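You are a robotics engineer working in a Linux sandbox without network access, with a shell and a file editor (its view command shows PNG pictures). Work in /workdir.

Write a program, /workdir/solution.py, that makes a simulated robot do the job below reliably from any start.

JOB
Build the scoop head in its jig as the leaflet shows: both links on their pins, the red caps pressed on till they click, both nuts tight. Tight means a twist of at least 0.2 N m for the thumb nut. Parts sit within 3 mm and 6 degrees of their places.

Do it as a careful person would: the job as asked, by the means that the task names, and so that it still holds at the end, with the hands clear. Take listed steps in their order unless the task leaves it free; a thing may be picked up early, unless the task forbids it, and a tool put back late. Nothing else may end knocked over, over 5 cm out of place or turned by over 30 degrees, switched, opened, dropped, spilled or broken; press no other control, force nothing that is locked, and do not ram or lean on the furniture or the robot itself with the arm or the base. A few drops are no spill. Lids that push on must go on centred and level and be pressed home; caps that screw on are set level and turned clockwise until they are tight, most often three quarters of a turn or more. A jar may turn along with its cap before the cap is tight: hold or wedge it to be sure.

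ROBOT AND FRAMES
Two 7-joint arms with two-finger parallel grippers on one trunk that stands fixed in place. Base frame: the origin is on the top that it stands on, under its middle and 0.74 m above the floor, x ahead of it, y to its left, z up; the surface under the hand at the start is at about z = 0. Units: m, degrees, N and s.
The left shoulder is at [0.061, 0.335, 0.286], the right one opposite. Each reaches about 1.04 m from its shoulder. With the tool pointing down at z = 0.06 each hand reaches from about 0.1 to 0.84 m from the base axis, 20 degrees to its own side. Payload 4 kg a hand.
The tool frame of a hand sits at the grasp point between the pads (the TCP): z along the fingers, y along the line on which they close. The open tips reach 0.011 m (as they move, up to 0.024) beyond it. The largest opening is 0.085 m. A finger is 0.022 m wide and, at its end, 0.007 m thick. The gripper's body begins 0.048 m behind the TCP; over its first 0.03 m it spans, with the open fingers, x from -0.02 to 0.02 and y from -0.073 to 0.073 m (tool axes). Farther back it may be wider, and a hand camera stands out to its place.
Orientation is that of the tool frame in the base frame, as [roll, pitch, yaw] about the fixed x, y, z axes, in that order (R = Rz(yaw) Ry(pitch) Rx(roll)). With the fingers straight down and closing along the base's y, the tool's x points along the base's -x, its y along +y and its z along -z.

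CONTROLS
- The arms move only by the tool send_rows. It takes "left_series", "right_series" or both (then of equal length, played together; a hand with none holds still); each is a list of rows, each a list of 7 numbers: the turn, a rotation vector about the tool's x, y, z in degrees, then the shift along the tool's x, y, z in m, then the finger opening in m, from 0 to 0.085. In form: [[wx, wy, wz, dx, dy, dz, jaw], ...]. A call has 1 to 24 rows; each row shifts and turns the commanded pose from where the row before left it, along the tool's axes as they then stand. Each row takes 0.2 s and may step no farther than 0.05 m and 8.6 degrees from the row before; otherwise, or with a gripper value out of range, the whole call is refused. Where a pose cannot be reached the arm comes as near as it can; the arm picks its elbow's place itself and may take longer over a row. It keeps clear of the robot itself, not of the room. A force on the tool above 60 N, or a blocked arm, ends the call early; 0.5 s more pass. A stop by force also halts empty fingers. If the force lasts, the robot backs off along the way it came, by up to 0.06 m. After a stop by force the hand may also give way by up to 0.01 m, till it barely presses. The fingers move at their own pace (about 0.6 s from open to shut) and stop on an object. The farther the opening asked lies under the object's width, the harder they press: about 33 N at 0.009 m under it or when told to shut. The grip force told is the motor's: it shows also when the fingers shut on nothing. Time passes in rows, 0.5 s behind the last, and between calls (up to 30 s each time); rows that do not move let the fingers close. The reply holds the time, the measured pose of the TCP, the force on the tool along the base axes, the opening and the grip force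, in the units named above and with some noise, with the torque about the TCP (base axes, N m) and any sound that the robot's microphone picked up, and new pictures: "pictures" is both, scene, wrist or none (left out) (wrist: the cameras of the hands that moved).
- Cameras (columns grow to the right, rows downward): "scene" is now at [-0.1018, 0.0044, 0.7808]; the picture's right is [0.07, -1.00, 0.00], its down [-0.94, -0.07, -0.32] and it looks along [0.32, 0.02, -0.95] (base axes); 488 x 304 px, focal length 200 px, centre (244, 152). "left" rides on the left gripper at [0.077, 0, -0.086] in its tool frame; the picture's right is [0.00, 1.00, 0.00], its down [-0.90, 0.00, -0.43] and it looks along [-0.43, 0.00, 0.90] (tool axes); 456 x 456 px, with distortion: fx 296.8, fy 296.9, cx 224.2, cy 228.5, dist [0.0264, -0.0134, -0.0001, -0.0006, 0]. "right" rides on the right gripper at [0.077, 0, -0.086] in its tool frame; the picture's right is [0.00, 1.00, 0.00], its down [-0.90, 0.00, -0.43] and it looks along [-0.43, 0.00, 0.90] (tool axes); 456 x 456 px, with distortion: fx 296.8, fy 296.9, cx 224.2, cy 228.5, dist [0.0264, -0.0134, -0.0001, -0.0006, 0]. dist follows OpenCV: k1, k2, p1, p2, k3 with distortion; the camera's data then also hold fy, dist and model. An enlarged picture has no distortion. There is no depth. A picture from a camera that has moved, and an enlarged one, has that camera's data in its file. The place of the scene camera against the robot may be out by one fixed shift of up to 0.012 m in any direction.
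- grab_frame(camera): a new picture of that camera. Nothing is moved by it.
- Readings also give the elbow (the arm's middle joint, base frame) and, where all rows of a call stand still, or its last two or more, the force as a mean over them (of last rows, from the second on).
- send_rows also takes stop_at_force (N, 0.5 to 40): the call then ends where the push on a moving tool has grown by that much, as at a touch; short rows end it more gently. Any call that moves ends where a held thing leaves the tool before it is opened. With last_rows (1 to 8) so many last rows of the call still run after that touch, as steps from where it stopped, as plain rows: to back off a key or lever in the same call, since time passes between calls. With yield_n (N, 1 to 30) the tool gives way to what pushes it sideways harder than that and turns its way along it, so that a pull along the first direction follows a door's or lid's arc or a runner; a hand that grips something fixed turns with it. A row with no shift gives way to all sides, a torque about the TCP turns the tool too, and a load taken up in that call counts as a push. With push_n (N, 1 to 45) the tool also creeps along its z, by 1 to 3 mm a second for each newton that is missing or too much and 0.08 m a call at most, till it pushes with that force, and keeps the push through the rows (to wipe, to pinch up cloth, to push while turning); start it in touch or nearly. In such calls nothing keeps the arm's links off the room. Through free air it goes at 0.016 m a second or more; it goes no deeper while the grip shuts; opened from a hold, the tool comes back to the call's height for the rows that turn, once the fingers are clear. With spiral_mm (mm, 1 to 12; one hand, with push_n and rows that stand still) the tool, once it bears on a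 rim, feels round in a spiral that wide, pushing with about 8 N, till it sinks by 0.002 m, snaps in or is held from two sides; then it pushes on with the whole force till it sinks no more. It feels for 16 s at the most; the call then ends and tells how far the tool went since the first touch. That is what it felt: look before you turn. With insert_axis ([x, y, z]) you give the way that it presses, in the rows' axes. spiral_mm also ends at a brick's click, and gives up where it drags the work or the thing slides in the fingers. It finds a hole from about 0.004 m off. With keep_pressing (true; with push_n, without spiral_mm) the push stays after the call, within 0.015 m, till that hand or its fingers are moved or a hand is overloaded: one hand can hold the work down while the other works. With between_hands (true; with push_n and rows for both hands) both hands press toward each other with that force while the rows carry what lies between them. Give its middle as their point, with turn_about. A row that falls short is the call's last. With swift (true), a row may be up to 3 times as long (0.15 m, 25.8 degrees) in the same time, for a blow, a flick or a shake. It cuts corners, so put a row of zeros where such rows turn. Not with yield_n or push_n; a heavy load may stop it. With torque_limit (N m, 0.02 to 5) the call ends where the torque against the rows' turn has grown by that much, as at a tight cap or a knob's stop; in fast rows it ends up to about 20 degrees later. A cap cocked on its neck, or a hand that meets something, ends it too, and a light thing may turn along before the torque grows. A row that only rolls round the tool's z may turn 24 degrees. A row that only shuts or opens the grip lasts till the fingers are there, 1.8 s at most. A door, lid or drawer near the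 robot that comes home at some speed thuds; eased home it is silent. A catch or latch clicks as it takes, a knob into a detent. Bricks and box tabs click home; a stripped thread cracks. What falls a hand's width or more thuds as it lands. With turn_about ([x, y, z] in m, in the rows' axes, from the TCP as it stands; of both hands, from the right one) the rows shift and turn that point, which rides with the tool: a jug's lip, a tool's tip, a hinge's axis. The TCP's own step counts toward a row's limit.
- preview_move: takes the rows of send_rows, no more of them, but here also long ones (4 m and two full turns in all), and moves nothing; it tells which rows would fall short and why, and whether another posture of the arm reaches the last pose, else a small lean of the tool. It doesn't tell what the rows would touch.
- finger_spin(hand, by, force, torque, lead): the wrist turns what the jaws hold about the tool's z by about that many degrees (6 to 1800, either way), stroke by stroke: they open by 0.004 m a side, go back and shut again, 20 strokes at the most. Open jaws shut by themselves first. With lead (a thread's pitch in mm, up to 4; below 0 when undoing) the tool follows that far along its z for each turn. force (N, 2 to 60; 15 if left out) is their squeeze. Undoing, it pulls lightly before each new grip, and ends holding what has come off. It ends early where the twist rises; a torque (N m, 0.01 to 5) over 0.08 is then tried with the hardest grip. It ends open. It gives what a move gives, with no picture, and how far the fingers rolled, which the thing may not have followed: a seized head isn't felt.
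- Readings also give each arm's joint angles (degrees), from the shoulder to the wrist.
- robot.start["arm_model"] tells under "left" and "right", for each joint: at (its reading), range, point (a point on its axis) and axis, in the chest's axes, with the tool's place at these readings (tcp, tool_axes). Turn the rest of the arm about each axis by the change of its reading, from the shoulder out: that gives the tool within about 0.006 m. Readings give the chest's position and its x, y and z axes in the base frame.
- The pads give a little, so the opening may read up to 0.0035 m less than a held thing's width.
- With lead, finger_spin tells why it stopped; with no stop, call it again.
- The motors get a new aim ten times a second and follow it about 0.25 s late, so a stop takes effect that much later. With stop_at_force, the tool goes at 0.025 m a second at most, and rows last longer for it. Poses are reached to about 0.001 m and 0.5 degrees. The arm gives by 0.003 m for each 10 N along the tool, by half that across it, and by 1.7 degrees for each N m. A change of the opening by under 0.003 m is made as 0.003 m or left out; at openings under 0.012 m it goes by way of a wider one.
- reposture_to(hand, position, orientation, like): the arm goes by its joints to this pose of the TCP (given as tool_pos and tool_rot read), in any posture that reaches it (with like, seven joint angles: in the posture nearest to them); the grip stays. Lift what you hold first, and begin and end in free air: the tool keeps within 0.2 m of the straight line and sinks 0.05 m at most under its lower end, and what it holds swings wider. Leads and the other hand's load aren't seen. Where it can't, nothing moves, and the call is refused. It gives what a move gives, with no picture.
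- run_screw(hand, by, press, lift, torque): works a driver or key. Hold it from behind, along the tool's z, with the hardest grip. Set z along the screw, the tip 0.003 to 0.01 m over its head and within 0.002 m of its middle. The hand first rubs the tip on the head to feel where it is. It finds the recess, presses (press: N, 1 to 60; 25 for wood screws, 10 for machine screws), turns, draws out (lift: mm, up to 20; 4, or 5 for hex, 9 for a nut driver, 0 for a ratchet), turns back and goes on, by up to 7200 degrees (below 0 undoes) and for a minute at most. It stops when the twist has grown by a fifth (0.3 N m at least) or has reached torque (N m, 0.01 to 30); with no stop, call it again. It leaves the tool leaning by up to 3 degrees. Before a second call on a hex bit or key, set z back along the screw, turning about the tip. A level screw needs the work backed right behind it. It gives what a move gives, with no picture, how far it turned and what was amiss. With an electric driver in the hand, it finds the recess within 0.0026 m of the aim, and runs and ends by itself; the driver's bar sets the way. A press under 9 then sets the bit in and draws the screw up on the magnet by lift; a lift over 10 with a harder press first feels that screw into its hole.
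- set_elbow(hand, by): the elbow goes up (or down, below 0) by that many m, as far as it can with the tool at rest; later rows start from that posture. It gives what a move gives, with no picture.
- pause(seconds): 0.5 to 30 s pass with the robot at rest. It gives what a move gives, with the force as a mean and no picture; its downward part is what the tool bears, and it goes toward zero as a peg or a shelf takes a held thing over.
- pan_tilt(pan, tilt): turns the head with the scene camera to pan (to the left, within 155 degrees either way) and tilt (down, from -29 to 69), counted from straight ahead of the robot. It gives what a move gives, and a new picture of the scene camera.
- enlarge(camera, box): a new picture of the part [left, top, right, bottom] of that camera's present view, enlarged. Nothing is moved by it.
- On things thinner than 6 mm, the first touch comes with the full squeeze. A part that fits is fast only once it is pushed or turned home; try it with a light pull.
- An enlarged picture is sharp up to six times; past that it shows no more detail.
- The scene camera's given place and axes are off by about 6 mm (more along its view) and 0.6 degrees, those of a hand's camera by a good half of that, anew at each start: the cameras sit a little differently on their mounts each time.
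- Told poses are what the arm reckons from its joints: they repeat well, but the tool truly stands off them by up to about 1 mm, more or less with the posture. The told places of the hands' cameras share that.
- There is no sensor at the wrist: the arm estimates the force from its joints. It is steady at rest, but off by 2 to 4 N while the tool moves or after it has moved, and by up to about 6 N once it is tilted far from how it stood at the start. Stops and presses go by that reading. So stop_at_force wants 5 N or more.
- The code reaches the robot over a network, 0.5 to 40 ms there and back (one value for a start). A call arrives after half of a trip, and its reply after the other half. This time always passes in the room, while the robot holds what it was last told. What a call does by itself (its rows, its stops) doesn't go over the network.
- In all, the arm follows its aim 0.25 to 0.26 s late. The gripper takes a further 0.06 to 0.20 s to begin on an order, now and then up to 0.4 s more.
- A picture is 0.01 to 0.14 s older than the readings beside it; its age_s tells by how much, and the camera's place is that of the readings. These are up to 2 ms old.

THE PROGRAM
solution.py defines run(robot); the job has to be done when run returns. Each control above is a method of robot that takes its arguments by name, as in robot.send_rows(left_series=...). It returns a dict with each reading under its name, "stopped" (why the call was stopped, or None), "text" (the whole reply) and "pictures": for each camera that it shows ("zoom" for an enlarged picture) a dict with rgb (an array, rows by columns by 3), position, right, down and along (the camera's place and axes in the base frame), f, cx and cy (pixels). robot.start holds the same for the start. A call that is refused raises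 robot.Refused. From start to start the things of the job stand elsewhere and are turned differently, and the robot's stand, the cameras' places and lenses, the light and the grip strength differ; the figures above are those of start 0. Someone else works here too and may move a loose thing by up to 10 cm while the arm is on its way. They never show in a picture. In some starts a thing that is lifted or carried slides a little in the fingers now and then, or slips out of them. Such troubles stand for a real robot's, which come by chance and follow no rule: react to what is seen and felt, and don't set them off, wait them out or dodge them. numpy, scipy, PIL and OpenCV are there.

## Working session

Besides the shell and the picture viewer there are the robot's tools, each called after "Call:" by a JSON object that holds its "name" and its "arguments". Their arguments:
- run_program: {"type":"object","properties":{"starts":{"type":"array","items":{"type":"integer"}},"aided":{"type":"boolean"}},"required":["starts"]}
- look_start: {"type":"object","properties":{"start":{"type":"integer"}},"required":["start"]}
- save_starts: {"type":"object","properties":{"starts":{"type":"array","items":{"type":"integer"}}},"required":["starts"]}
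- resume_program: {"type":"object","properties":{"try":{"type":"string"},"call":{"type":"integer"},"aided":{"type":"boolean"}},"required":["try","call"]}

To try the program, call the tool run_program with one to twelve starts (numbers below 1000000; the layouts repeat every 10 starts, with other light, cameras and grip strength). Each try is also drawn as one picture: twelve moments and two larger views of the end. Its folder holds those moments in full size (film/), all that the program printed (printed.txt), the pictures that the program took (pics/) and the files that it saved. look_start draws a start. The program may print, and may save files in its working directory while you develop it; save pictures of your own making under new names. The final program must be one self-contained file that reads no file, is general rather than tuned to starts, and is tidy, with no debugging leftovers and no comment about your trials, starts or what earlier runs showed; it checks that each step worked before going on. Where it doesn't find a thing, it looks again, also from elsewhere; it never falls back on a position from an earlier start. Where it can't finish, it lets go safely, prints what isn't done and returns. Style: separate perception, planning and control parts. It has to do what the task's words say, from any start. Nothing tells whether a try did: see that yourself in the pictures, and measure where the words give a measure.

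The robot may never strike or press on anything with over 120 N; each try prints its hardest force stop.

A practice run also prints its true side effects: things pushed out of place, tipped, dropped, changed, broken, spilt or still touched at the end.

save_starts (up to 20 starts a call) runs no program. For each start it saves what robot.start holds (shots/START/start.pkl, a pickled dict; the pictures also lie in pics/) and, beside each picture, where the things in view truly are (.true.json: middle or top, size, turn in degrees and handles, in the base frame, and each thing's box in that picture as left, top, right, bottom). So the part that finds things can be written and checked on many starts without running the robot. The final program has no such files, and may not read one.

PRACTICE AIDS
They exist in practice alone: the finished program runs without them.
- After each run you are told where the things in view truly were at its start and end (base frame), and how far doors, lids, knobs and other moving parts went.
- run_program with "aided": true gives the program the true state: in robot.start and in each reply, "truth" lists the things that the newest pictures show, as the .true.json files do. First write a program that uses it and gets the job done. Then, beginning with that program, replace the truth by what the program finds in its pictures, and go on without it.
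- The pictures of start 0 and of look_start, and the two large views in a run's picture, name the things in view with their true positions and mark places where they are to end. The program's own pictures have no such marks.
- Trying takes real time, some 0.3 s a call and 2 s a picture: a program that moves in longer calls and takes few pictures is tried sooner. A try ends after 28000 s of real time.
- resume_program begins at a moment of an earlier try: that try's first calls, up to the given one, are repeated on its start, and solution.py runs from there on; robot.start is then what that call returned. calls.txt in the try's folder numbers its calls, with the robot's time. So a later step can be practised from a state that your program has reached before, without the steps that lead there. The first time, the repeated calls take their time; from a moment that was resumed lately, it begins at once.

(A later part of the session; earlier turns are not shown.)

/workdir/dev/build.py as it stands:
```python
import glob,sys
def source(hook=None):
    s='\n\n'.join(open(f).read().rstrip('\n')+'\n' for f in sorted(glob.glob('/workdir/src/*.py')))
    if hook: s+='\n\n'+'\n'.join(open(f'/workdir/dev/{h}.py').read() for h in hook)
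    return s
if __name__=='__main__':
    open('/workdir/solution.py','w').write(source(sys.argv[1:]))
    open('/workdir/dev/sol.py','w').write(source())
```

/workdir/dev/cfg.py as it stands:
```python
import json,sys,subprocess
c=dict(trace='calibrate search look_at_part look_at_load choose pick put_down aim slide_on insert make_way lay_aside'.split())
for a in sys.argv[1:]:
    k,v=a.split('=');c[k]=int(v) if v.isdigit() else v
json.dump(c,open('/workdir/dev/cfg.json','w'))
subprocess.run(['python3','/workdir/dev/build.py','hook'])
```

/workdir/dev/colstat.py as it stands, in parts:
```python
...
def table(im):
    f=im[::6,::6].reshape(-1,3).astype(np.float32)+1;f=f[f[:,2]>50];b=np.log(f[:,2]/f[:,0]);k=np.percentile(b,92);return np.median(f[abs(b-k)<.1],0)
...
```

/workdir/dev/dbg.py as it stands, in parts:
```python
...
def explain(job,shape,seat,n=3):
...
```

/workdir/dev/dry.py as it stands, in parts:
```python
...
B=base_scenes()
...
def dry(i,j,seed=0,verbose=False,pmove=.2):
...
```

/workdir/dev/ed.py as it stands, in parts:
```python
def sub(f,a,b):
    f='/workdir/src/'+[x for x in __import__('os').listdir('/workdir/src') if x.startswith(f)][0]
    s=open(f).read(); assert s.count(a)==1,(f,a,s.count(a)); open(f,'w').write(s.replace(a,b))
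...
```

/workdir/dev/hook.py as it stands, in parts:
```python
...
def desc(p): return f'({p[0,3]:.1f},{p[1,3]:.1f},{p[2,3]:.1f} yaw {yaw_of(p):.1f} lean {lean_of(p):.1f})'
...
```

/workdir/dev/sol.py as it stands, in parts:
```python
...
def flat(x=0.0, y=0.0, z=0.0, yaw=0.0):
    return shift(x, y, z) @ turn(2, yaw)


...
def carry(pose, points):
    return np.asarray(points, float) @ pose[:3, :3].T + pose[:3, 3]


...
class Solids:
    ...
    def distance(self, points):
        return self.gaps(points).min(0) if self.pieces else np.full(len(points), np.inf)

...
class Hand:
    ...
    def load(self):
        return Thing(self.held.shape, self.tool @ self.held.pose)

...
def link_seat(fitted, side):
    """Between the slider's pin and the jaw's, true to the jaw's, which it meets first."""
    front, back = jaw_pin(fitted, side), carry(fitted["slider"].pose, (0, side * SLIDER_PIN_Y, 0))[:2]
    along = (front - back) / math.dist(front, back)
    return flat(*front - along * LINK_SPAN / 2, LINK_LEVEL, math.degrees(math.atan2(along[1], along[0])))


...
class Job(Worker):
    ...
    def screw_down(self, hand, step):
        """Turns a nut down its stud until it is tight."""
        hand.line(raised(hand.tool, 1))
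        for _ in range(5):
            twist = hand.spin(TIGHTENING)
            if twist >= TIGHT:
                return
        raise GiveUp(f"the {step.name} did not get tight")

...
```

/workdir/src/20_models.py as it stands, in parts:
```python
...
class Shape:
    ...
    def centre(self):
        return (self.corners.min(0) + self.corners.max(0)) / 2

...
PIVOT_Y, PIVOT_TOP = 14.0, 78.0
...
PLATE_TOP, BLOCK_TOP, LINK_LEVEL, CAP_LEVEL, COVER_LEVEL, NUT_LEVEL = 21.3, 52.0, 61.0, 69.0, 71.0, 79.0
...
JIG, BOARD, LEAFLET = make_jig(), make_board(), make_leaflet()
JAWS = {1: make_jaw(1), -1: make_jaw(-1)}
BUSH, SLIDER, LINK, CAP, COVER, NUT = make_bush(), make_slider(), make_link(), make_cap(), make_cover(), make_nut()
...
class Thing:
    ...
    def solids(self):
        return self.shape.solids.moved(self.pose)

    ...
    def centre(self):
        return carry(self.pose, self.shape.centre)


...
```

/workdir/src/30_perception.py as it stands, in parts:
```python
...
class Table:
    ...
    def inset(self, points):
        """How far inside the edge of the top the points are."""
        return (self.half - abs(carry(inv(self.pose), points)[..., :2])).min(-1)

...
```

View /workdir/start0/pics/000_scene.png

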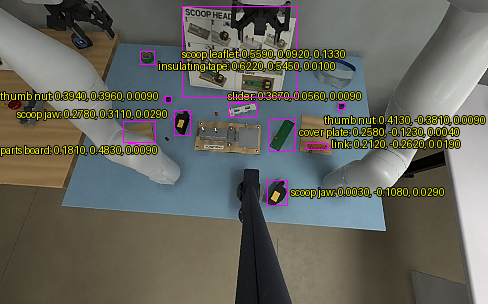

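```bash
cd /workdir; cat dev/dry.py dev/dbg.py dev/hook.py dev/ed.py; nproc; free -g
```

```text
"""dry run of the job's planning, with true poses in place of pictures"""
import os; os.environ['OMP_NUM_THREADS']='1'; os.environ['OPENBLAS_NUM_THREADS']='1'
from off import *
from top import top
import sol,copy,traceback,types
def base_scenes():
    f='/workdir/dev/dry_scenes.pkl'
    if not os.path.exists(f):
        out={}
        for s in range(10):
            st,v=mosaic(10+s);sc=Scene(v);sc.update(v)
            st={k:x for k,x in st.items()}; st['pictures']={k:{**p,'rgb':np.zeros((456,1))} for k,p in st['pictures'].items()}
            out[s]=(st,sc.table.pose,sc.table.half,sc.leaflet.pose,sc.jig.pose,[(t.shape.name,t.pose) for t in sc.loose],v.pose)
        pickle.dump(out,open(f,'wb'))
    return pickle.load(open(f,'rb'))
B=base_scenes()
class World:
    def __init__(w,i,j,seed):
        w.rng=rng=np.random.default_rng(seed); w.start,tp,half,lp,jp,_,w.head=copy.deepcopy(B[i])
        w.table=Table(tp,half);w.leaflet=Thing(LEAFLET,lp);w.jig=Thing(JIG,jp)
        things=[Thing(SH[n],jp@inv(B[j][4])@p) for n,p in B[j][5]]
        w.things=[]
        for t in sorted(things,key=lambda t:-t.shape.radius):
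            if i==j or (t.pose[2,3]<5 and w.ok(t)): w.things.append(t)
            elif t.pose[2,3]>5 and any(o.shape in(BOARD,COVER) and o.solids.distance([(*t.centre[:2],4)])[0]<0 for o in w.things): w.things.append(t)
        for sh,n in PARTS_LIST.items():
            while sum(t.shape is sh for t in w.things)<n:
                r,a=rng.uniform(150,480),rng.uniform(0,360)
                t=Thing(sh,flat(*carry(jp@turn(2,a),(r,0,0))[:2],0,rng.uniform(0,360)))
                if w.ok(t): w.things.append(t)
        w.time=0;w.calls=0;w.events=[]
    def ok(w,t):
        p=carry(t.pose,t.shape.corners)*(1,1,0)+(0,0,4)
        p=np.r_[p,carry(t.pose,t.shape.marks)*(1,1,0)+(0,0,4)]
        if w.table.inset(p).min()<30: return False
        if solids_of([w.jig,w.leaflet]+[o for o in w.things if o is not t]).distance(p).min()<22: return False
        return ball_gap(np.c_[p,np.zeros(len(p))],np.r_[[(0,0,0,60),(60,330,0,75),(60,-330,0,75)]])>0
def install(w,verbose):
    def hread(s,r):
        if hasattr(s,'tool'): return
        _read(s,r)
    def send(s,steps,**o):
        for st in steps:
            s.tool=s.tool@from_step(st); w.time+=.2
            if s.model.slack(s.tool)<-6: w.events.append(f'unreachable {s.name} {desc(s.tool)} {s.model.slack(s.tool):.0f}')
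        w.time+=.6;w.calls+=1
        q=s.model.posture(s.tool)
        if q is not None: s.joints=q;s.elbow=s.model.frames(q)[0]
        ball=np.r_[s.model.limb_balls(s.tool,s.elbow)[2:],carry_balls(s.tool,s.outline)]
        g=min(ball_gap(ball,s.rig.other(s).body),ball_gap(ball,MAST),(w.leaflet.solids.distance(ball[:,:3])-ball[:,3]).min())
        if g<0: w.events.append(f'collision {s.name} {desc(s.tool)} {g:.0f}')
        if s.opening==0:
            if not getattr(s,'got',None):
                t=min((t for t in w.things if t.shape.grip),key=lambda t:t.solids.distance([carry(s.tool,(0,0,22))])[0])
                s.got=(t,inv(s.tool)@t.pose);w.things.remove(t);s.width=t.shape.grip.width
        else:
            if getattr(s,'got',None):
                t,rel=s.got;s.got=None;t.pose=s.tool@rel
                if t.pose[2,3]<18: w.things.append(t)
            s.width=s.opening
        return {'stopped':None}
    def fview(eye,pose,balls,test):
        v=types.SimpleNamespace(eye=eye,pose=pose,blank_out=lambda *a:None)
        v.shows=lambda P:test(P)&~balls_hide(balls,eye,P)&~w.leaflet.solids.hide(eye,P); return v
    def picture(s,target=None,half=0):
        cam=s.tool@s.mount
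        def test(P):
            x=carry(inv(cam),P);return (abs(x[:,:2]).max(1)<.76*x[:,2])&(x[:,2]<600)
        return fview(cam[:3,3],cam,np.r_[MAST,s.model.column,s.rig.other(s).body,carry_balls(s.tool,finger_balls(s.width))],test)
    def overview(s): return fview(w.head[:3,3],w.head,np.concatenate([MAST[:-3][MAST[:-3,2]<700]]+[h.body for h in s.hands]),lambda P:np.ones(len(P),bool))
    def sinit(s,v):
        s.table,s.leaflet,s.jig,s.loose,s.fitted=w.table,w.leaflet,Thing(JIG,w.jig.pose.copy()),[],{}
        s.cells=s.table.grid(20);s.seen,s.bare=np.zeros((2,len(s.cells)),bool)
    def update(s,v):
        vis=lambda t:v.shows(carry(t.pose,t.shape.marks)).mean()
        found=[Thing(t.shape,t.pose.copy()) for t in w.things if vis(t)>.6]
        s.loose=[t for t in s.loose if vis(t)<.95 and not any(f.shape is t.shape and math.dist(f.centre,t.centre)<25+t.shape.radius/2 for f in found)]+found
        placed=[p.shape for p in s.fitted.values()]
        for sh,n in {**PARTS_LIST,BOARD:2}.items():
            for st in s.of_kind(sh)[::-1][n-placed.count(sh):]: s.loose.remove(st)
        shown=v.shows(s.cells);s.seen|=shown&np.all([v.shows(s.cells+(*d,10)) for d in circle(0,0,22,4)],0)
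        s.bare[shown]=solids_of(w.things+[w.jig,w.leaflet]).distance(s.cells[shown]+(0,0,3))>9
    def look_at_part(s,hand,plan):
        if w.rng.random()<w.pmove:
            t=min(w.things,key=lambda t:math.dist(t.centre,plan.part.centre));old=t.pose
            if t.pose[2,3]<5 and not (t.shape is COVER and any(3<o.pose[2,3]<12 for o in w.things)):
                t.pose=shift(*w.rng.uniform(-70,70,2))@old@turn(2,w.rng.uniform(-20,20))
                if not w.ok(t): t.pose=old
        return _lap(s,hand,plan)
    H=sol.Hand;H.read=hread;H.send=send;H.picture=picture;H.tidy_posture=lambda s,r:True
    H.spin=lambda s,t:(s.release(12),t)[1]
    sol.Rig.overview=overview;sol.Rig.heard_click=lambda s:True
    sol.Scene.__init__=sinit;sol.Scene.update=update
    sol.fit_edges=lambda v,sh,g,*a:Fit(g,np.eye(6),1.0)
    sol.measure_loose=lambda v,p,o:Fit(p.pose,np.eye(6),1.0)
    sol.search_colours=lambda *a:w.jig.pose;sol.colour_match=lambda *a:(1,1);sol.calibrate=lambda m,j,s:(m,j)
    H.lower=lambda s,by,f,stride=5:(s.line(raised(s.tool,-by),stride),False)[1]
    sol.Worker.look_at_part=look_at_part
    def choose(s,*a,**k):
        r=_choose(s,*a,**k);h,p=r
        if verbose: print(f'   {w.time:.0f}s choose {h.name} {p.part.shape.name} {desc(p.part.pose)} grasp {desc(p.grasp)} merit {p.merit:.0f} direct {p.direct}')
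        w.staged+=.5*(not p.direct);return r
    sol.Worker.choose=choose
    for n in ('verify',):
        if hasattr(sol.Job,n): setattr(sol.Job,n,lambda *a:True)
_read=sol.Hand.read;_lap=sol.Worker.look_at_part;_choose=sol.Worker.choose
def dry(i,j,seed=0,verbose=False,pmove=.2):
    w=World(i,j,seed);w.pmove=pmove;w.staged=0;install(w,verbose);out=[]
    sol.print=lambda *a:(out.append(' '.join(map(str,a))),verbose and print('>>',*a))
    t=time.process_time();job=sol.Job(types.SimpleNamespace(start=w.start))
    try: job.run()
    except Exception: out.append(traceback.format_exc()[-600:])
    ok=out[-1].startswith('The scoop')
    msgs=[m for k,m in enumerate(out[:-1]) if 'not where' not in m and m not in out[:k]]
    print(i,j,seed,'OK ' if ok else 'FAIL',f'sim {w.time:.0f} cpu {time.process_time()-t:.0f} staged {w.staged}',msgs[:4] or '',w.events[:2] or '','' if ok else out[-1][-400:].split('Not done')[0],flush=True)
    return w,job,ok
def _d(a): return dry(*a)[2]
if __name__=='__main__':
    from multiprocessing import Pool
    a=sys.argv[1:]
    if a[0]=='same': L=[(i,i,int(a[1])) for i in range(10)]
    elif a[0]=='mix':
        r=np.random.default_rng(int(a[1]));L=[(k%10,int(r.integers(10)),int(a[1])) for k in range(int(a[2]))]
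    else:
        w,job,ok=dry(*map(int,a),verbose=True)
        sheet([top(job.scene,[(h.model,h.tool) for h in job.rig.hands],k=.55,extra=w.things)],c=1);sys.exit()
    with Pool(2) as p: R=p.map(_d,L,1)
    print(sum(R),'of',len(R))
from dry import *
def why(room,T,hand):
    a=room.arm;q=a.posture(T)
    if q is None: return 'unreach'
    h=carry_balls(T,hand);body=np.r_[h,a.limb_balls(T)[2:]]
    return f'q {q.round()} slack {a.slack(T):.0f} balls {ball_gap(body,room.balls):.0f} col {ball_gap(h,a.column)-8:.0f} tall {(room.tall.gaps(body[:,:3])-body[:,3]).min(1).round()} inset {room.table.inset(T[:3,3]):.0f} low {room.low_clearance(T,hand):.1f}'
def explain(job,shape,seat,n=3):
    for p in job.scene.of_kind(shape):
        print('part',desc(p.pose))
        for h in job.rig.hands:
            room=job.room(h,[p],True)
            print(h.name,'seatings',[(round(c),desc(g@hh)) for hh,c,g in seatings(room,p.shape,job.scene.jig.pose@seat)])
            L=sorted([(approach_ease(room,p.pose@sp@hold,shape.grip.width+6),k,p.pose@sp@hold) for k,(hold,c) in enumerate(holds(p.shape,[0,15,-15,25,-25,35,-35,45,-45,55,-55])) for sp in same_turns(shape)],key=lambda x:-x[0])
            for e,k,T in L[:n]: print('  ',round(e,1),desc(T),why(room,T,hand_balls(shape.grip.width+6)))
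# ---------------- dev hook ----------------
import pickle, os, time, traceback, json, io, functools
np.set_printoptions(precision=2,suppress=True,linewidth=220,legacy='1.25')
CFG=json.load(open('/workdir/dev/cfg.json'))
_G=globals(); _T0=time.time(); _LOG=open('log.txt','w'); _N=[0]; _LAST={}; _SHOTS=[]
def log(*a): print(f'[{_N[0]} {time.time()-_T0:.0f}s t={_LAST.get("time",0):.0f}]',*a,file=_LOG,flush=True)
class Proxy:
    def __init__(s,r): s.__dict__['r']=r
    def __getattr__(s,n):
        f=getattr(s.r,n)
        if n in('start','Refused'): return f
        def g(**k):
            _N[0]+=1
            try: r=f(**k)
            except Exception as e:
                log('  REFUSED',n,e); raise
            if 'time' in r: _LAST.update(r)
            if n not in('enlarge',):
                h='left' if 'left_series' in k or k.get('hand')=='left' else 'right'
                o={a:b for a,b in k.items() if a not in('left_series','right_series','hand','position','orientation','like')}
                rows=k.get(h+'_series')
                extra=[l for l in r['text'].split('\n') if l.strip() and not l.startswith(('time','left_','right_','chest','head pan'))]
                log('  .',n,h[0],len(rows) if rows else '',o or '',np.array(r[h+'_tool_pos'])*1000,np.array(r[h+'_tool_rot']),'w',round(r[h+'_width']*1000,1),'F',np.array(r[h+'_force']),'|',' '.join(extra)[:400])
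            return r
        return g
_SH={s.name:s for s in [JIG,BOARD,LEAFLET,*PARTS_LIST]}
class _P(pickle.Pickler):
    def persistent_id(s,o):
        if isinstance(o,Shape): return ('shape',o.name)
        if isinstance(o,Proxy): return ('robot','')
        if isinstance(o,type) and _G.get(o.__name__) is o and o.__module__==Job.__module__: return ('cls',o.__name__)
def _load(path,robot):
    class U(pickle.Unpickler):
        def persistent_load(s,p): return _SH[p[1]] if p[0]=='shape' else robot if p[0]=='robot' else _G[p[1]]
    return U(open(path,'rb')).load()
def save(name,obj): 
    os.makedirs('st',exist_ok=True); _P(open(f'st/{_N[0]:04d}_{name.replace(" ","_")}.pkl','wb')).dump(obj)
def desc(p): return f'({p[0,3]:.1f},{p[1,3]:.1f},{p[2,3]:.1f} yaw {yaw_of(p):.1f} lean {lean_of(p):.1f})'
def overlay(v,things,name):
    k=1.5 if len(v.rgb)<600 else 1
    im=cv2.resize(v.rgb,None,fx=k,fy=k,interpolation=cv2.INTER_CUBIC);im=(255*(im/255.)**.7).astype(np.uint8)
    for t in things:
        eye=carry(inv(t.pose),v.eye);e=t.shape.edges_from(eye);e=e[~t.shape.solids.grown(-.15).hide(eye,e[:,:3])]
        P=carry(t.pose,e[:,:3]);P=P[~balls_hide(v.robot_balls,v.eye,P)]
        for u in v.project(P):
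            if abs(u).max()<4000: cv2.circle(im,(int(((u[0]+.5)*k-.5)*16),int(((u[1]+.5)*k-.5)*16)),16,(255,0,255),-1,cv2.LINE_AA,4)
    os.makedirs('ov',exist_ok=True); cv2.imwrite(f'ov/{v.n:04d}_{name.replace(" ","_")}.png',im[...,::-1])
_vinit=View.__init__
def _vi(s,*a):
    _vinit(s,*a); s.n=_N[0]
    if CFG.get('views',1): save('view',dict(s.__dict__))
View.__init__=_vi
_fit=fit_edges; _QUIET=[0]
def fit_edges(views,shape,guess,prior,reach,others=Solids()):
    f=_fit(views,shape,guess,prior,reach,others)
    if not _QUIET[0]:
        log('    fit',shape.name,[v.n for v in views],desc(f.pose),'d',to_step(inv(guess)@f.pose),'sup',round(f.support,2))
        for v in views[-1:]: overlay(v,[Thing(shape,f.pose)],shape.name)
        if CFG.get('views',1): save('fit_'+shape.name,([v.n for v in views],shape,guess,prior,reach,others.pieces,f.pose))
    return f
_upd=Scene.update
def _u(s,v):
    _QUIET[0]+=1; t=time.time(); _upd(s,v); _QUIET[0]-=1
    log('  update',round(time.time()-t,1),'s','; '.join(f'{t.shape.name} {t.centre[0]:.0f},{t.centre[1]:.0f},{t.pose[2,3]:.0f}' for t in s.loose)); overlay(v,s.loose+s.assembly(),'scene')
Scene.update=_u
def trace(cls,name,show=lambda r:''):
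    f=getattr(cls,name)
    @functools.wraps(f)
    def g(s,*a,**k):
        t=time.time(); log(name,*[getattr(x,'name',None) or (desc(x) if isinstance(x,np.ndarray) and x.shape==(4,4) else '') for x in a])
        try: r=f(s,*a,**k)
        except (Trouble,GiveUp) as e:
            if not getattr(e,'logged',0): log('  !!',type(e).__name__,e); e.logged=1
            raise
        x=show(r)
        if x: log(f'  {name} ->',x,f'{time.time()-t:.1f}s')
        return r
    setattr(cls,name,g)
def dplan(r):
    h,p=r; return f'{h.name} {p.part.shape.name} at {desc(p.part.pose)} grasp {desc(p.grasp)} open {p.opening} merit {p.merit:.0f} direct {p.direct} goal {desc(p.goal)}'
for n in CFG.get('trace',[]):
    if hasattr(Job,n): trace(Job,n,dplan if n=='choose' else lambda r:'')
_cal=calibrate
def calibrate(m,j,s):
    r=_cal(m,j,s); log('  calib',to_step(inv(m)@r[0]),desc(r[1]),[to_step(inv(r[1])@t@r[0]@inv(t@m)@f.pose) for t,f in s]); return r
_do=Job.do
class Halt(BaseException): pass
def _d(s,step):
    save('job_'+step.name,s); log('=== STEP',step.name)
    if step.name==CFG.get('stop'): raise Halt
    return _do(s,step)
Job.do=_d
_fin=Job.finish
def _f(s,hand,step,seat):
    save('held_'+step.name,(s,hand,step.name,seat))
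    if step.name==CFG.get('hold'): raise Halt
    return _fin(s,hand,step,seat)
Job.finish=_f
_tidy=Hand.tidy_posture
def _t(s,room):
    p=s.model.posture(s.tool)
    if 0: log('    drift',np.round(s.joints-p),'q',np.round(s.joints),'elbow',round(math.dist(s.elbow,s.model.frames(p)[0])))
    return _tidy(s,room)
Hand.tidy_posture=_t
def run(robot):
    robot=Proxy(robot)
    try:
        if CFG.get('resume'):
            _N[0]=int(os.path.basename(CFG['resume'])[:4]); job=_load(CFG['resume'],robot)
            if isinstance(job,tuple):
                job,hand,name,seat=job; step=[x for x in leaflet_steps() if x.name==name][0]
                _G.update(hand=hand,step=step,seat=seat)
                if not CFG.get('exec'):
                    try: job.finish(hand,step,seat)
                    except Trouble: job.recover()
        else: job=Job(robot)
        if CFG.get('exec'): exec(open(CFG['exec']).read(),{**_G,'job':job,'robot':robot})
        else: job.run()
    except Halt: print('halt')
    except Exception:
        log(traceback.format_exc()); print(traceback.format_exc()[-500:])
    print('calls',_N[0],'real',round(time.time()-_T0),'sim',_LAST.get('time'))
def sub(f,a,b):
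    f='/workdir/src/'+[x for x in __import__('os').listdir('/workdir/src') if x.startswith(f)][0]
    s=open(f).read(); assert s.count(a)==1,(f,a,s.count(a)); open(f,'w').write(s.replace(a,b))
def cut(f,a,b,new):
    f='/workdir/src/'+[x for x in __import__('os').listdir('/workdir/src') if x.startswith(f)][0]
    s=open(f).read(); assert s.count(a)==1,(f,a,s.count(a)); i=s.index(a); j=s.index(b,i+1) if b else len(s); open(f,'w').write(s[:i]+new+s[j:])
2
               total        used        free      shared  buff/cache   available
Mem:               3           0           3           0           0           3
Swap:              0           0           0
```

```bash
cd /workdir; python3 dev/build.py; cd dev; cat > _t.py <<'E'
from dbg import *
for a in [(5,1,1),(6,8,1),(9,3,1)]:
    w,job,ok=dry(*a)
    print('table',desc(job.scene.table.pose),job.scene.table.half.round(),'leaflet',desc(job.scene.leaflet.pose),'jig',desc(job.scene.jig.pose))
    explain(job,JAWS[1],flat(0,PIVOT_Y,PLATE_TOP,0.6),2)
E
python3 _t.py
```

```text
5 1 1 FAIL sim 0 cpu 1 staged 0 ['left jaw: no way was found to take the left jaw']  Stopped, as the left jaw is not in its place. 
table (318.2,-201.2,0.0 yaw -180.0 lean 0.0) [406. 613.] leaflet (538.0,-143.3,1.3 yaw -98.2 lean 0.2) jig (236.0,-227.7,-0.6 yaw -90.1 lean 0.2)
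part (424.1,-407.3,-0.8 yaw 176.9 lean 0.2)
left seatings [(-15, '(250.2,-224.8,73.6 yaw -89.5 lean 179.8)'), (-11, '(250.2,-224.8,73.6 yaw 90.5 lean 179.8)'), (-10, '(250.2,-222.8,73.6 yaw -89.5 lean 179.8)'), (-6, '(250.2,-222.8,73.6 yaw 90.5 lean 179.8)')]
   -180.0 (427.2,-407.7,52.1 yaw 176.9 lean 179.8) unreach
   -180.0 (421.9,-407.4,54.2 yaw 176.8 lean 165.1) unreach
right seatings [(-2, '(250.2,-224.8,73.6 yaw -89.5 lean 179.8)'), (1, '(250.2,-224.8,73.6 yaw 90.5 lean 179.8)'), (2, '(250.2,-222.8,73.6 yaw -89.5 lean 179.8)'), (5, '(250.2,-222.8,73.6 yaw 90.5 lean 179.8)')]
   -0.3 (427.2,-407.7,52.1 yaw 176.9 lean 179.8) q [ -12.   33.    0.  119.   -0.   28. -171.] slack 7 balls 325 col 208 tall [ -0. 250.] inset 297 low 22.6
   -0.3 (427.2,-407.7,52.1 yaw -3.1 lean 179.8) q [-12.  33.   0. 119.  -0.  28.   9.] slack 20 balls 325 col 253 tall [ -0. 191.] inset 297 low 22.6
6 8 1 FAIL sim 0 cpu 1 staged 0 ['left jaw: no way was found to take the left jaw']  Stopped, as the left jaw is not in its place. 
table (338.5,-118.7,0.0 yaw 134.8 lean 0.0) [603. 399.] leaflet (543.8,-2.1,-8.1 yaw -34.2 lean 0.6) jig (307.2,-198.3,-3.3 yaw -45.0 lean 1.0)
part (486.6,228.6,0.0 yaw 152.4 lean 0.0)
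left seatings [(-16, '(315.5,-187.4,71.0 yaw -44.4 lean 179.0)'), (-11, '(315.5,-187.4,71.0 yaw 135.6 lean 179.0)'), (-11, '(314.0,-186.0,71.1 yaw -44.4 lean 179.0)'), (-6, '(314.0,-186.0,71.1 yaw 135.6 lean 179.0)')]
   -7.2 (486.3,228.7,54.9 yaw 152.4 lean 165.0) q [  10.   33.    0.  122.  -23.   11. -141.] slack 3 balls 298 col 244 tall [-7. -5.] inset 49 low 164.6
   -7.2 (486.3,228.7,54.9 yaw -27.6 lean 165.0) q [ 10.  33.   0. 122. -23.  11.  39.] slack 3 balls 298 col 244 tall [-7. -5.] inset 49 low 195.1
right seatings [(-14, '(315.5,-187.4,71.0 yaw -44.4 lean 179.0)'), (-11, '(315.5,-187.4,71.0 yaw 135.6 lean 179.0)'), (-9, '(314.0,-186.0,71.1 yaw -44.4 lean 179.0)'), (-6, '(314.0,-186.0,71.1 yaw 135.6 lean 179.0)')]
   -7.2 (486.3,228.7,54.9 yaw 152.4 lean 165.0) q [59. 68.  0. 38. 16. 74. 89.] slack 24 balls 189 col 572 tall [-7. -5.] inset 49 low 164.6
   -7.2 (486.3,228.7,54.9 yaw -27.6 lean 165.0) q [ 59.  68.   0.  38.  16.  74. -91.] slack 24 balls 189 col 572 tall [-7. -5.] inset 49 low 195.1
9 3 1 FAIL sim 0 cpu 1 staged 0 ['left jaw: no way was found to take the left jaw']  Stopped, as the left jaw is not in its place. 
table (302.5,103.6,0.0 yaw -0.0 lean 0.0) [401. 607.] leaflet (564.9,97.5,-2.9 yaw -83.9 lean 0.3) jig (224.9,71.5,-2.5 yaw -90.4 lean 0.4)
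part (96.9,-25.1,0.3 yaw -107.1 lean 0.8)
left seatings [(-14, '(239.4,74.5,71.6 yaw -89.8 lean 179.6)'), (-11, '(239.4,74.5,71.6 yaw 90.2 lean 179.6)'), (-9, '(239.3,76.5,71.6 yaw -89.8 lean 179.6)'), (-6, '(239.3,76.5,71.6 yaw 90.2 lean 179.6)')]
   -4.7 (101.2,-13.7,55.2 yaw -106.5 lean 145.2) q [  61.   38.    0.  153. -142.   43. -170.] slack -5 balls -26 col 79 tall [296. 457.] inset 200 low 42.7
   -4.7 (101.2,-13.7,55.2 yaw 73.5 lean 145.2) q [  61.   38.    0.  153. -142.   43.   10.] slack -5 balls -26 col 79 tall [289. 457.] inset 200 low 42.7
right seatings [(-14, '(239.4,74.5,71.6 yaw -89.8 lean 179.6)'), (-11, '(239.4,74.5,71.6 yaw 90.2 lean 179.6)'), (-9, '(239.3,76.5,71.6 yaw -89.8 lean 179.6)'), (-6, '(239.3,76.5,71.6 yaw 90.2 lean 179.6)')]
   -4.8 (102.3,-10.0,51.9 yaw -105.9 lean 125.2) q [ 78.  63.   0.  78.  -5.  94. 177.] slack 1 balls -5 col 236 tall [279. 478.] inset 201 low 29.6
   -4.8 (102.3,-10.0,51.9 yaw 74.1 lean 125.2) q [78. 63.  0. 78. -5. 94. -3.] slack 23 balls -5 col 236 tall [262. 478.] inset 201 low 9.7
```

```bash
cd /workdir/dev; cat > _t.py <<'E'
from dbg import *
for a in [(8,2,1),(8,0,1),(2,8,1)]:
    w,job,ok=dry(*a)
    print('table',desc(job.scene.table.pose),job.scene.table.half.round(),'leaflet',desc(job.scene.leaflet.pose),'jig',desc(job.scene.jig.pose))
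    explain(job,LINK,link_seat(job.scene.fitted,-1),1)
E
python3 _t.py; python3 dry.py 2 7 1 | tail -12
```

```text
8 2 1 FAIL sim 207 cpu 5 staged 0.0 ['right link: no way was found to take the link']  Stopped, as the right link is not in its place. 
table (292.9,-83.6,0.0 yaw 89.9 lean 0.0) [606. 399.] leaflet (542.2,-159.3,-9.2 yaw -90.3 lean 0.4) jig (216.5,-115.0,-2.8 yaw -90.2 lean 0.7)
part (84.5,-7.0,0.0 yaw -53.1 lean 0.0)
left seatings [(-13, '(197.3,-92.9,84.6 yaw -110.4 lean 179.3)'), (-13, '(197.3,-92.9,84.6 yaw 69.6 lean 179.3)')]
   -4.2 (87.3,-10.7,27.9 yaw 126.9 lean 145.0) q [112.  45.   0. 150. 136.  45. -19.] slack -2 balls -51 col 91 tall [287. 575.] inset 193 low 37.7
right seatings [(-10, '(197.3,-92.9,84.6 yaw -110.4 lean 179.3)'), (-12, '(197.3,-92.9,84.6 yaw 69.6 lean 179.3)')]
   -1.4 (98.5,-25.6,24.6 yaw -53.1 lean 125.0) q [  28.   64.    0.  147. -103.   56.   38.] slack 1 balls 13 col 109 tall [194. 236.] inset 204 low -33.6
8 0 1 FAIL sim 207 cpu 5 staged 0.0 ['right link: no way was found to take the link']  Stopped, as the right link is not in its place. 
table (292.9,-83.6,0.0 yaw 89.9 lean 0.0) [606. 399.] leaflet (542.2,-159.3,-9.2 yaw -90.3 lean 0.4) jig (216.5,-115.0,-2.8 yaw -90.2 lean 0.7)
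part (84.5,-7.0,0.0 yaw -53.1 lean 0.0)
left seatings [(-13, '(197.3,-92.9,84.6 yaw -110.4 lean 179.3)'), (-13, '(197.3,-92.9,84.6 yaw 69.6 lean 179.3)')]
   -4.2 (87.3,-10.7,27.9 yaw 126.9 lean 145.0) q [112.  45.   0. 150. 136.  45. -19.] slack -2 balls -51 col 91 tall [287. 575.] inset 193 low 37.7
right seatings [(-10, '(197.3,-92.9,84.6 yaw -110.4 lean 179.3)'), (-12, '(197.3,-92.9,84.6 yaw 69.6 lean 179.3)')]
   -1.4 (98.5,-25.6,24.6 yaw -53.1 lean 125.0) q [  28.   64.    0.  147. -103.   56.   38.] slack 1 balls 13 col 109 tall [194. 236.] inset 204 low -33.6
2 8 1 FAIL sim 274 cpu 11 staged 3.0 ['left jaw: no way was found for the right arm', 'right link: no way was found to take the link']  Stopped, as the right link is not in its place. 
table (273.0,65.2,0.0 yaw -44.7 lean 0.0) [402. 609.] leaflet (503.7,-47.4,-5.6 yaw -130.5 lean 0.3) jig (199.0,102.6,-1.7 yaw -134.9 lean 0.4)
part (366.1,-271.5,0.0 yaw -71.1 lean 0.0)
left seatings [(-7, '(201.0,133.2,85.1 yaw -155.1 lean 179.6)'), (-7, '(201.0,133.2,85.1 yaw 24.9 lean 179.6)')]
   -22.0 (369.7,-282.0,26.0 yaw -71.1 lean 180.0) q [63. 68.  0. 42. -0. 70.  8.] slack 28 balls 172 col 563 tall [-22.  -8.] inset 89 low 61.7
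right seatings [(-13, '(201.0,133.2,85.1 yaw -155.1 lean 179.6)'), (-13, '(201.0,133.2,85.1 yaw 24.9 lean 179.6)')]
   -22.0 (369.7,-282.0,26.0 yaw -71.1 lean 180.0) q [  9.  33.   0. 132.   0.  15. -80.] slack 7 balls 300 col 190 tall [-22.  -8.] inset 89 low 61.7
   61s choose right right jaw (461.1,174.3,-2.0 yaw 104.8 lean 0.8) grasp (462.1,172.1,50.9 yaw 104.8 lean 179.2) merit 30 direct True
   66s choose right right jaw (485.4,233.0,-2.0 yaw 117.9 lean 0.8) grasp (487.0,231.0,50.9 yaw 117.9 lean 179.2) merit 19 direct True
   93s choose right bush (506.8,158.7,-2.0 yaw -44.8 lean 0.8) grasp (506.9,159.1,27.3 yaw 135.2 lean 179.2) merit 30 direct True
   96s choose right bush (506.8,158.7,-2.0 yaw -44.8 lean 0.8) grasp (506.9,159.1,27.3 yaw 135.2 lean 179.2) merit 30 direct True
>> back bush: no way was found to take the bush
>> back bush: no way was found to take the bush
>> back bush: no way was found to take the bush
>> back bush: no way was found to take the bush
>> back bush: no way was found to take the bush
>> back bush: no way was found to take the bush
>> Stopped, as the back bush is not in its place. Not done: back bush, slider, left link, right link, left cap, right cap, cover, front nut, back nut.
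2 7 1 FAIL sim 124 cpu 9 staged 2.0 ['left jaw: no way was found for the right arm', 'back bush: no way was found to take the bush'] ['unreachable right (487.0,231.0,165.8 yaw 117.9 lean 179.2) -7'] Stopped, as the back bush is not in its place. 
```

```bash
cd /workdir/dev; cat > _t.py <<'E'
from dbg import *
import json,glob
for s in range(10):
    st,tp,half,lp,jp,things,head=B[s]
    tr=json.load(open(glob.glob(f'/workdir/shots/{s}/pics/*scene.true.json')[0]))
    if s==0: print(str(tr)[:400])
    L=Thing(LEAFLET,lp);T=Table(tp,half)
    out=[]
    for n,p in things:
        t=Thing(SH[n],p)
        if n=='board':continue
        P=np.r_[carry(p,t.shape.corners),carry(p,t.shape.marks)]
        m=np.hypot(*t.centre[:2]);a=min(np.hypot(*(t.centre[:2]-(60,y))) for y in(335,-335));l=L.solids.distance(P*(1,1,0)+(0,0,3)).min();e=T.inset(P).min()
        f=[f'mast {m:.0f}']*(m<200)+[f'arm {a:.0f}']*(a<170)+[f'leaf {l:.0f}']*(l<70)+[f'edge {e:.0f}']*(e<90)+[f'far {a:.0f}']*(a>620)
        if f: out.append(f'{n}({t.centre[0]:.0f},{t.centre[1]:.0f}) '+' '.join(f))
    print(s,len([1 for n,p in things if n!='board']),'; '.join(out))
E
python3 _t.py
```

```text
{'time_s': 0.0, 'things': [{'name': 'scoop jaw', 'centre': [0.278, 0.311, 0.029], 'size': [0.046, 0.101, 0.058], 'yaw': -98.0, 'tilt': 0, 'foot_top_z': [0.0, 0.058], 'box': [174, 110, 190, 135]}, {'name': 'scoop jaw', 'centre': [0.003, -0.108, 0.029], 'size': [0.046, 0.101, 0.058], 'yaw': -117.0, 'tilt': 0, 'foot_top_z': [0.0, 0.058], 'box': [267, 180, 287, 205]}, {'name': 'link', 'centre': [0.212Traceback (most recent call last):
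  File "/workdir/dev/_t.py", line 14, in <module>
    f=[f'mast {m:.0f}']*(m<200)+[f'arm {a:.0f}']*(a<170)+[f'leaf {l:.0f}']*(l<70)+[f'edge {e:.0f}']*(e<90)+[f'far {a:.0f}']*(a>620)
      ~~~~~~~~~~~~~~~~~^^~~~~~~
TypeError: can't multiply sequence by non-int of type 'numpy.bool'
```

```bash
cd /workdir/dev; sed -i 's/\*(m<200)/*int(m<200)/; s/\*(a<170)/*int(a<170)/; s/\*(l<70)/*int(l<70)/; s/\*(e<90)/*int(e<90)/; s/\*(a>620)/*int(a>620)/; /if s==0/d' _t.py; python3 _t.py
```

```text
0 11 slider(372,42) leaf 53; left jaw(8,-114) mast 115 edge 62; link(213,-272) arm 165; bush(188,-246) arm 156; bush(212,349) arm 153
1 7 left jaw(385,-410) leaf 25; right jaw(175,31) mast 178; cap(27,-143) mast 145
2 10 slider(185,321) arm 126; left jaw(264,-37) leaf 58; right jaw(355,62) leaf 38; cap(465,166) leaf 60; bush(86,-90) mast 124; nut(254,-210) leaf 62; cover(97,-81) mast 126
3 11 slider(52,168) mast 176 arm 167; cap(-108,-112) mast 156; link(769,-166) far 729; link(65,-229) arm 106; nut(639,39) far 650; cap(724,6) far 741; nut(141,-191) arm 166; bush(877,-180) edge 88 far 832
4 9 cap(157,-331) arm 97; right jaw(99,62) mast 117; link(168,279) arm 122; bush(212,-273) arm 165
5 8 right jaw(135,118) mast 180; cap(360,-338) leaf 41; cap(175,285) arm 126; bush(92,206) arm 133
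6 12 slider(86,-87) mast 122; cap(144,-33) mast 148; link(80,105) mast 132; right jaw(181,-279) arm 133; cap(645,-238) leaf 36; nut(162,40) mast 167; bush(186,-2) mast 186
7 9 slider(156,34) mast 160; right jaw(338,42) leaf 67; nut(68,181) mast 193 arm 155; cover(371,-314) leaf 56; bush(187,-370) arm 132; bush(412,35) leaf 32
8 11 cover(209,-345) arm 149; right jaw(31,-118) mast 122; left jaw(182,-263) arm 141; nut(392,-192) leaf 41; bush(118,21) mast 119
9 11 right jaw(367,180) leaf 52; link(173,-301) arm 118; left jaw(110,111) mast 156; nut(223,345) arm 163; bush(136,314) arm 79
```

```bash
cd /workdir/dev; cat > _e.py <<'E'
from ed import *
sub('70','''        for _ in range(5):
            twist = hand.spin''','''        for _ in range(8):
            twist = hand.spin''')
E
python3 _e.py; cd ..; python3 dev/cfg.py; cat dev/cfg.json; du -sh runs; df -h /workdir | tail -1
```

```text
{"trace": ["calibrate", "search", "look_at_part", "look_at_load", "choose", "pick", "put_down", "aim", "slide_on", "insert", "make_way", "lay_aside"]}812M	runs
/dev/vda        252G  2.4G   79G   3% /
```

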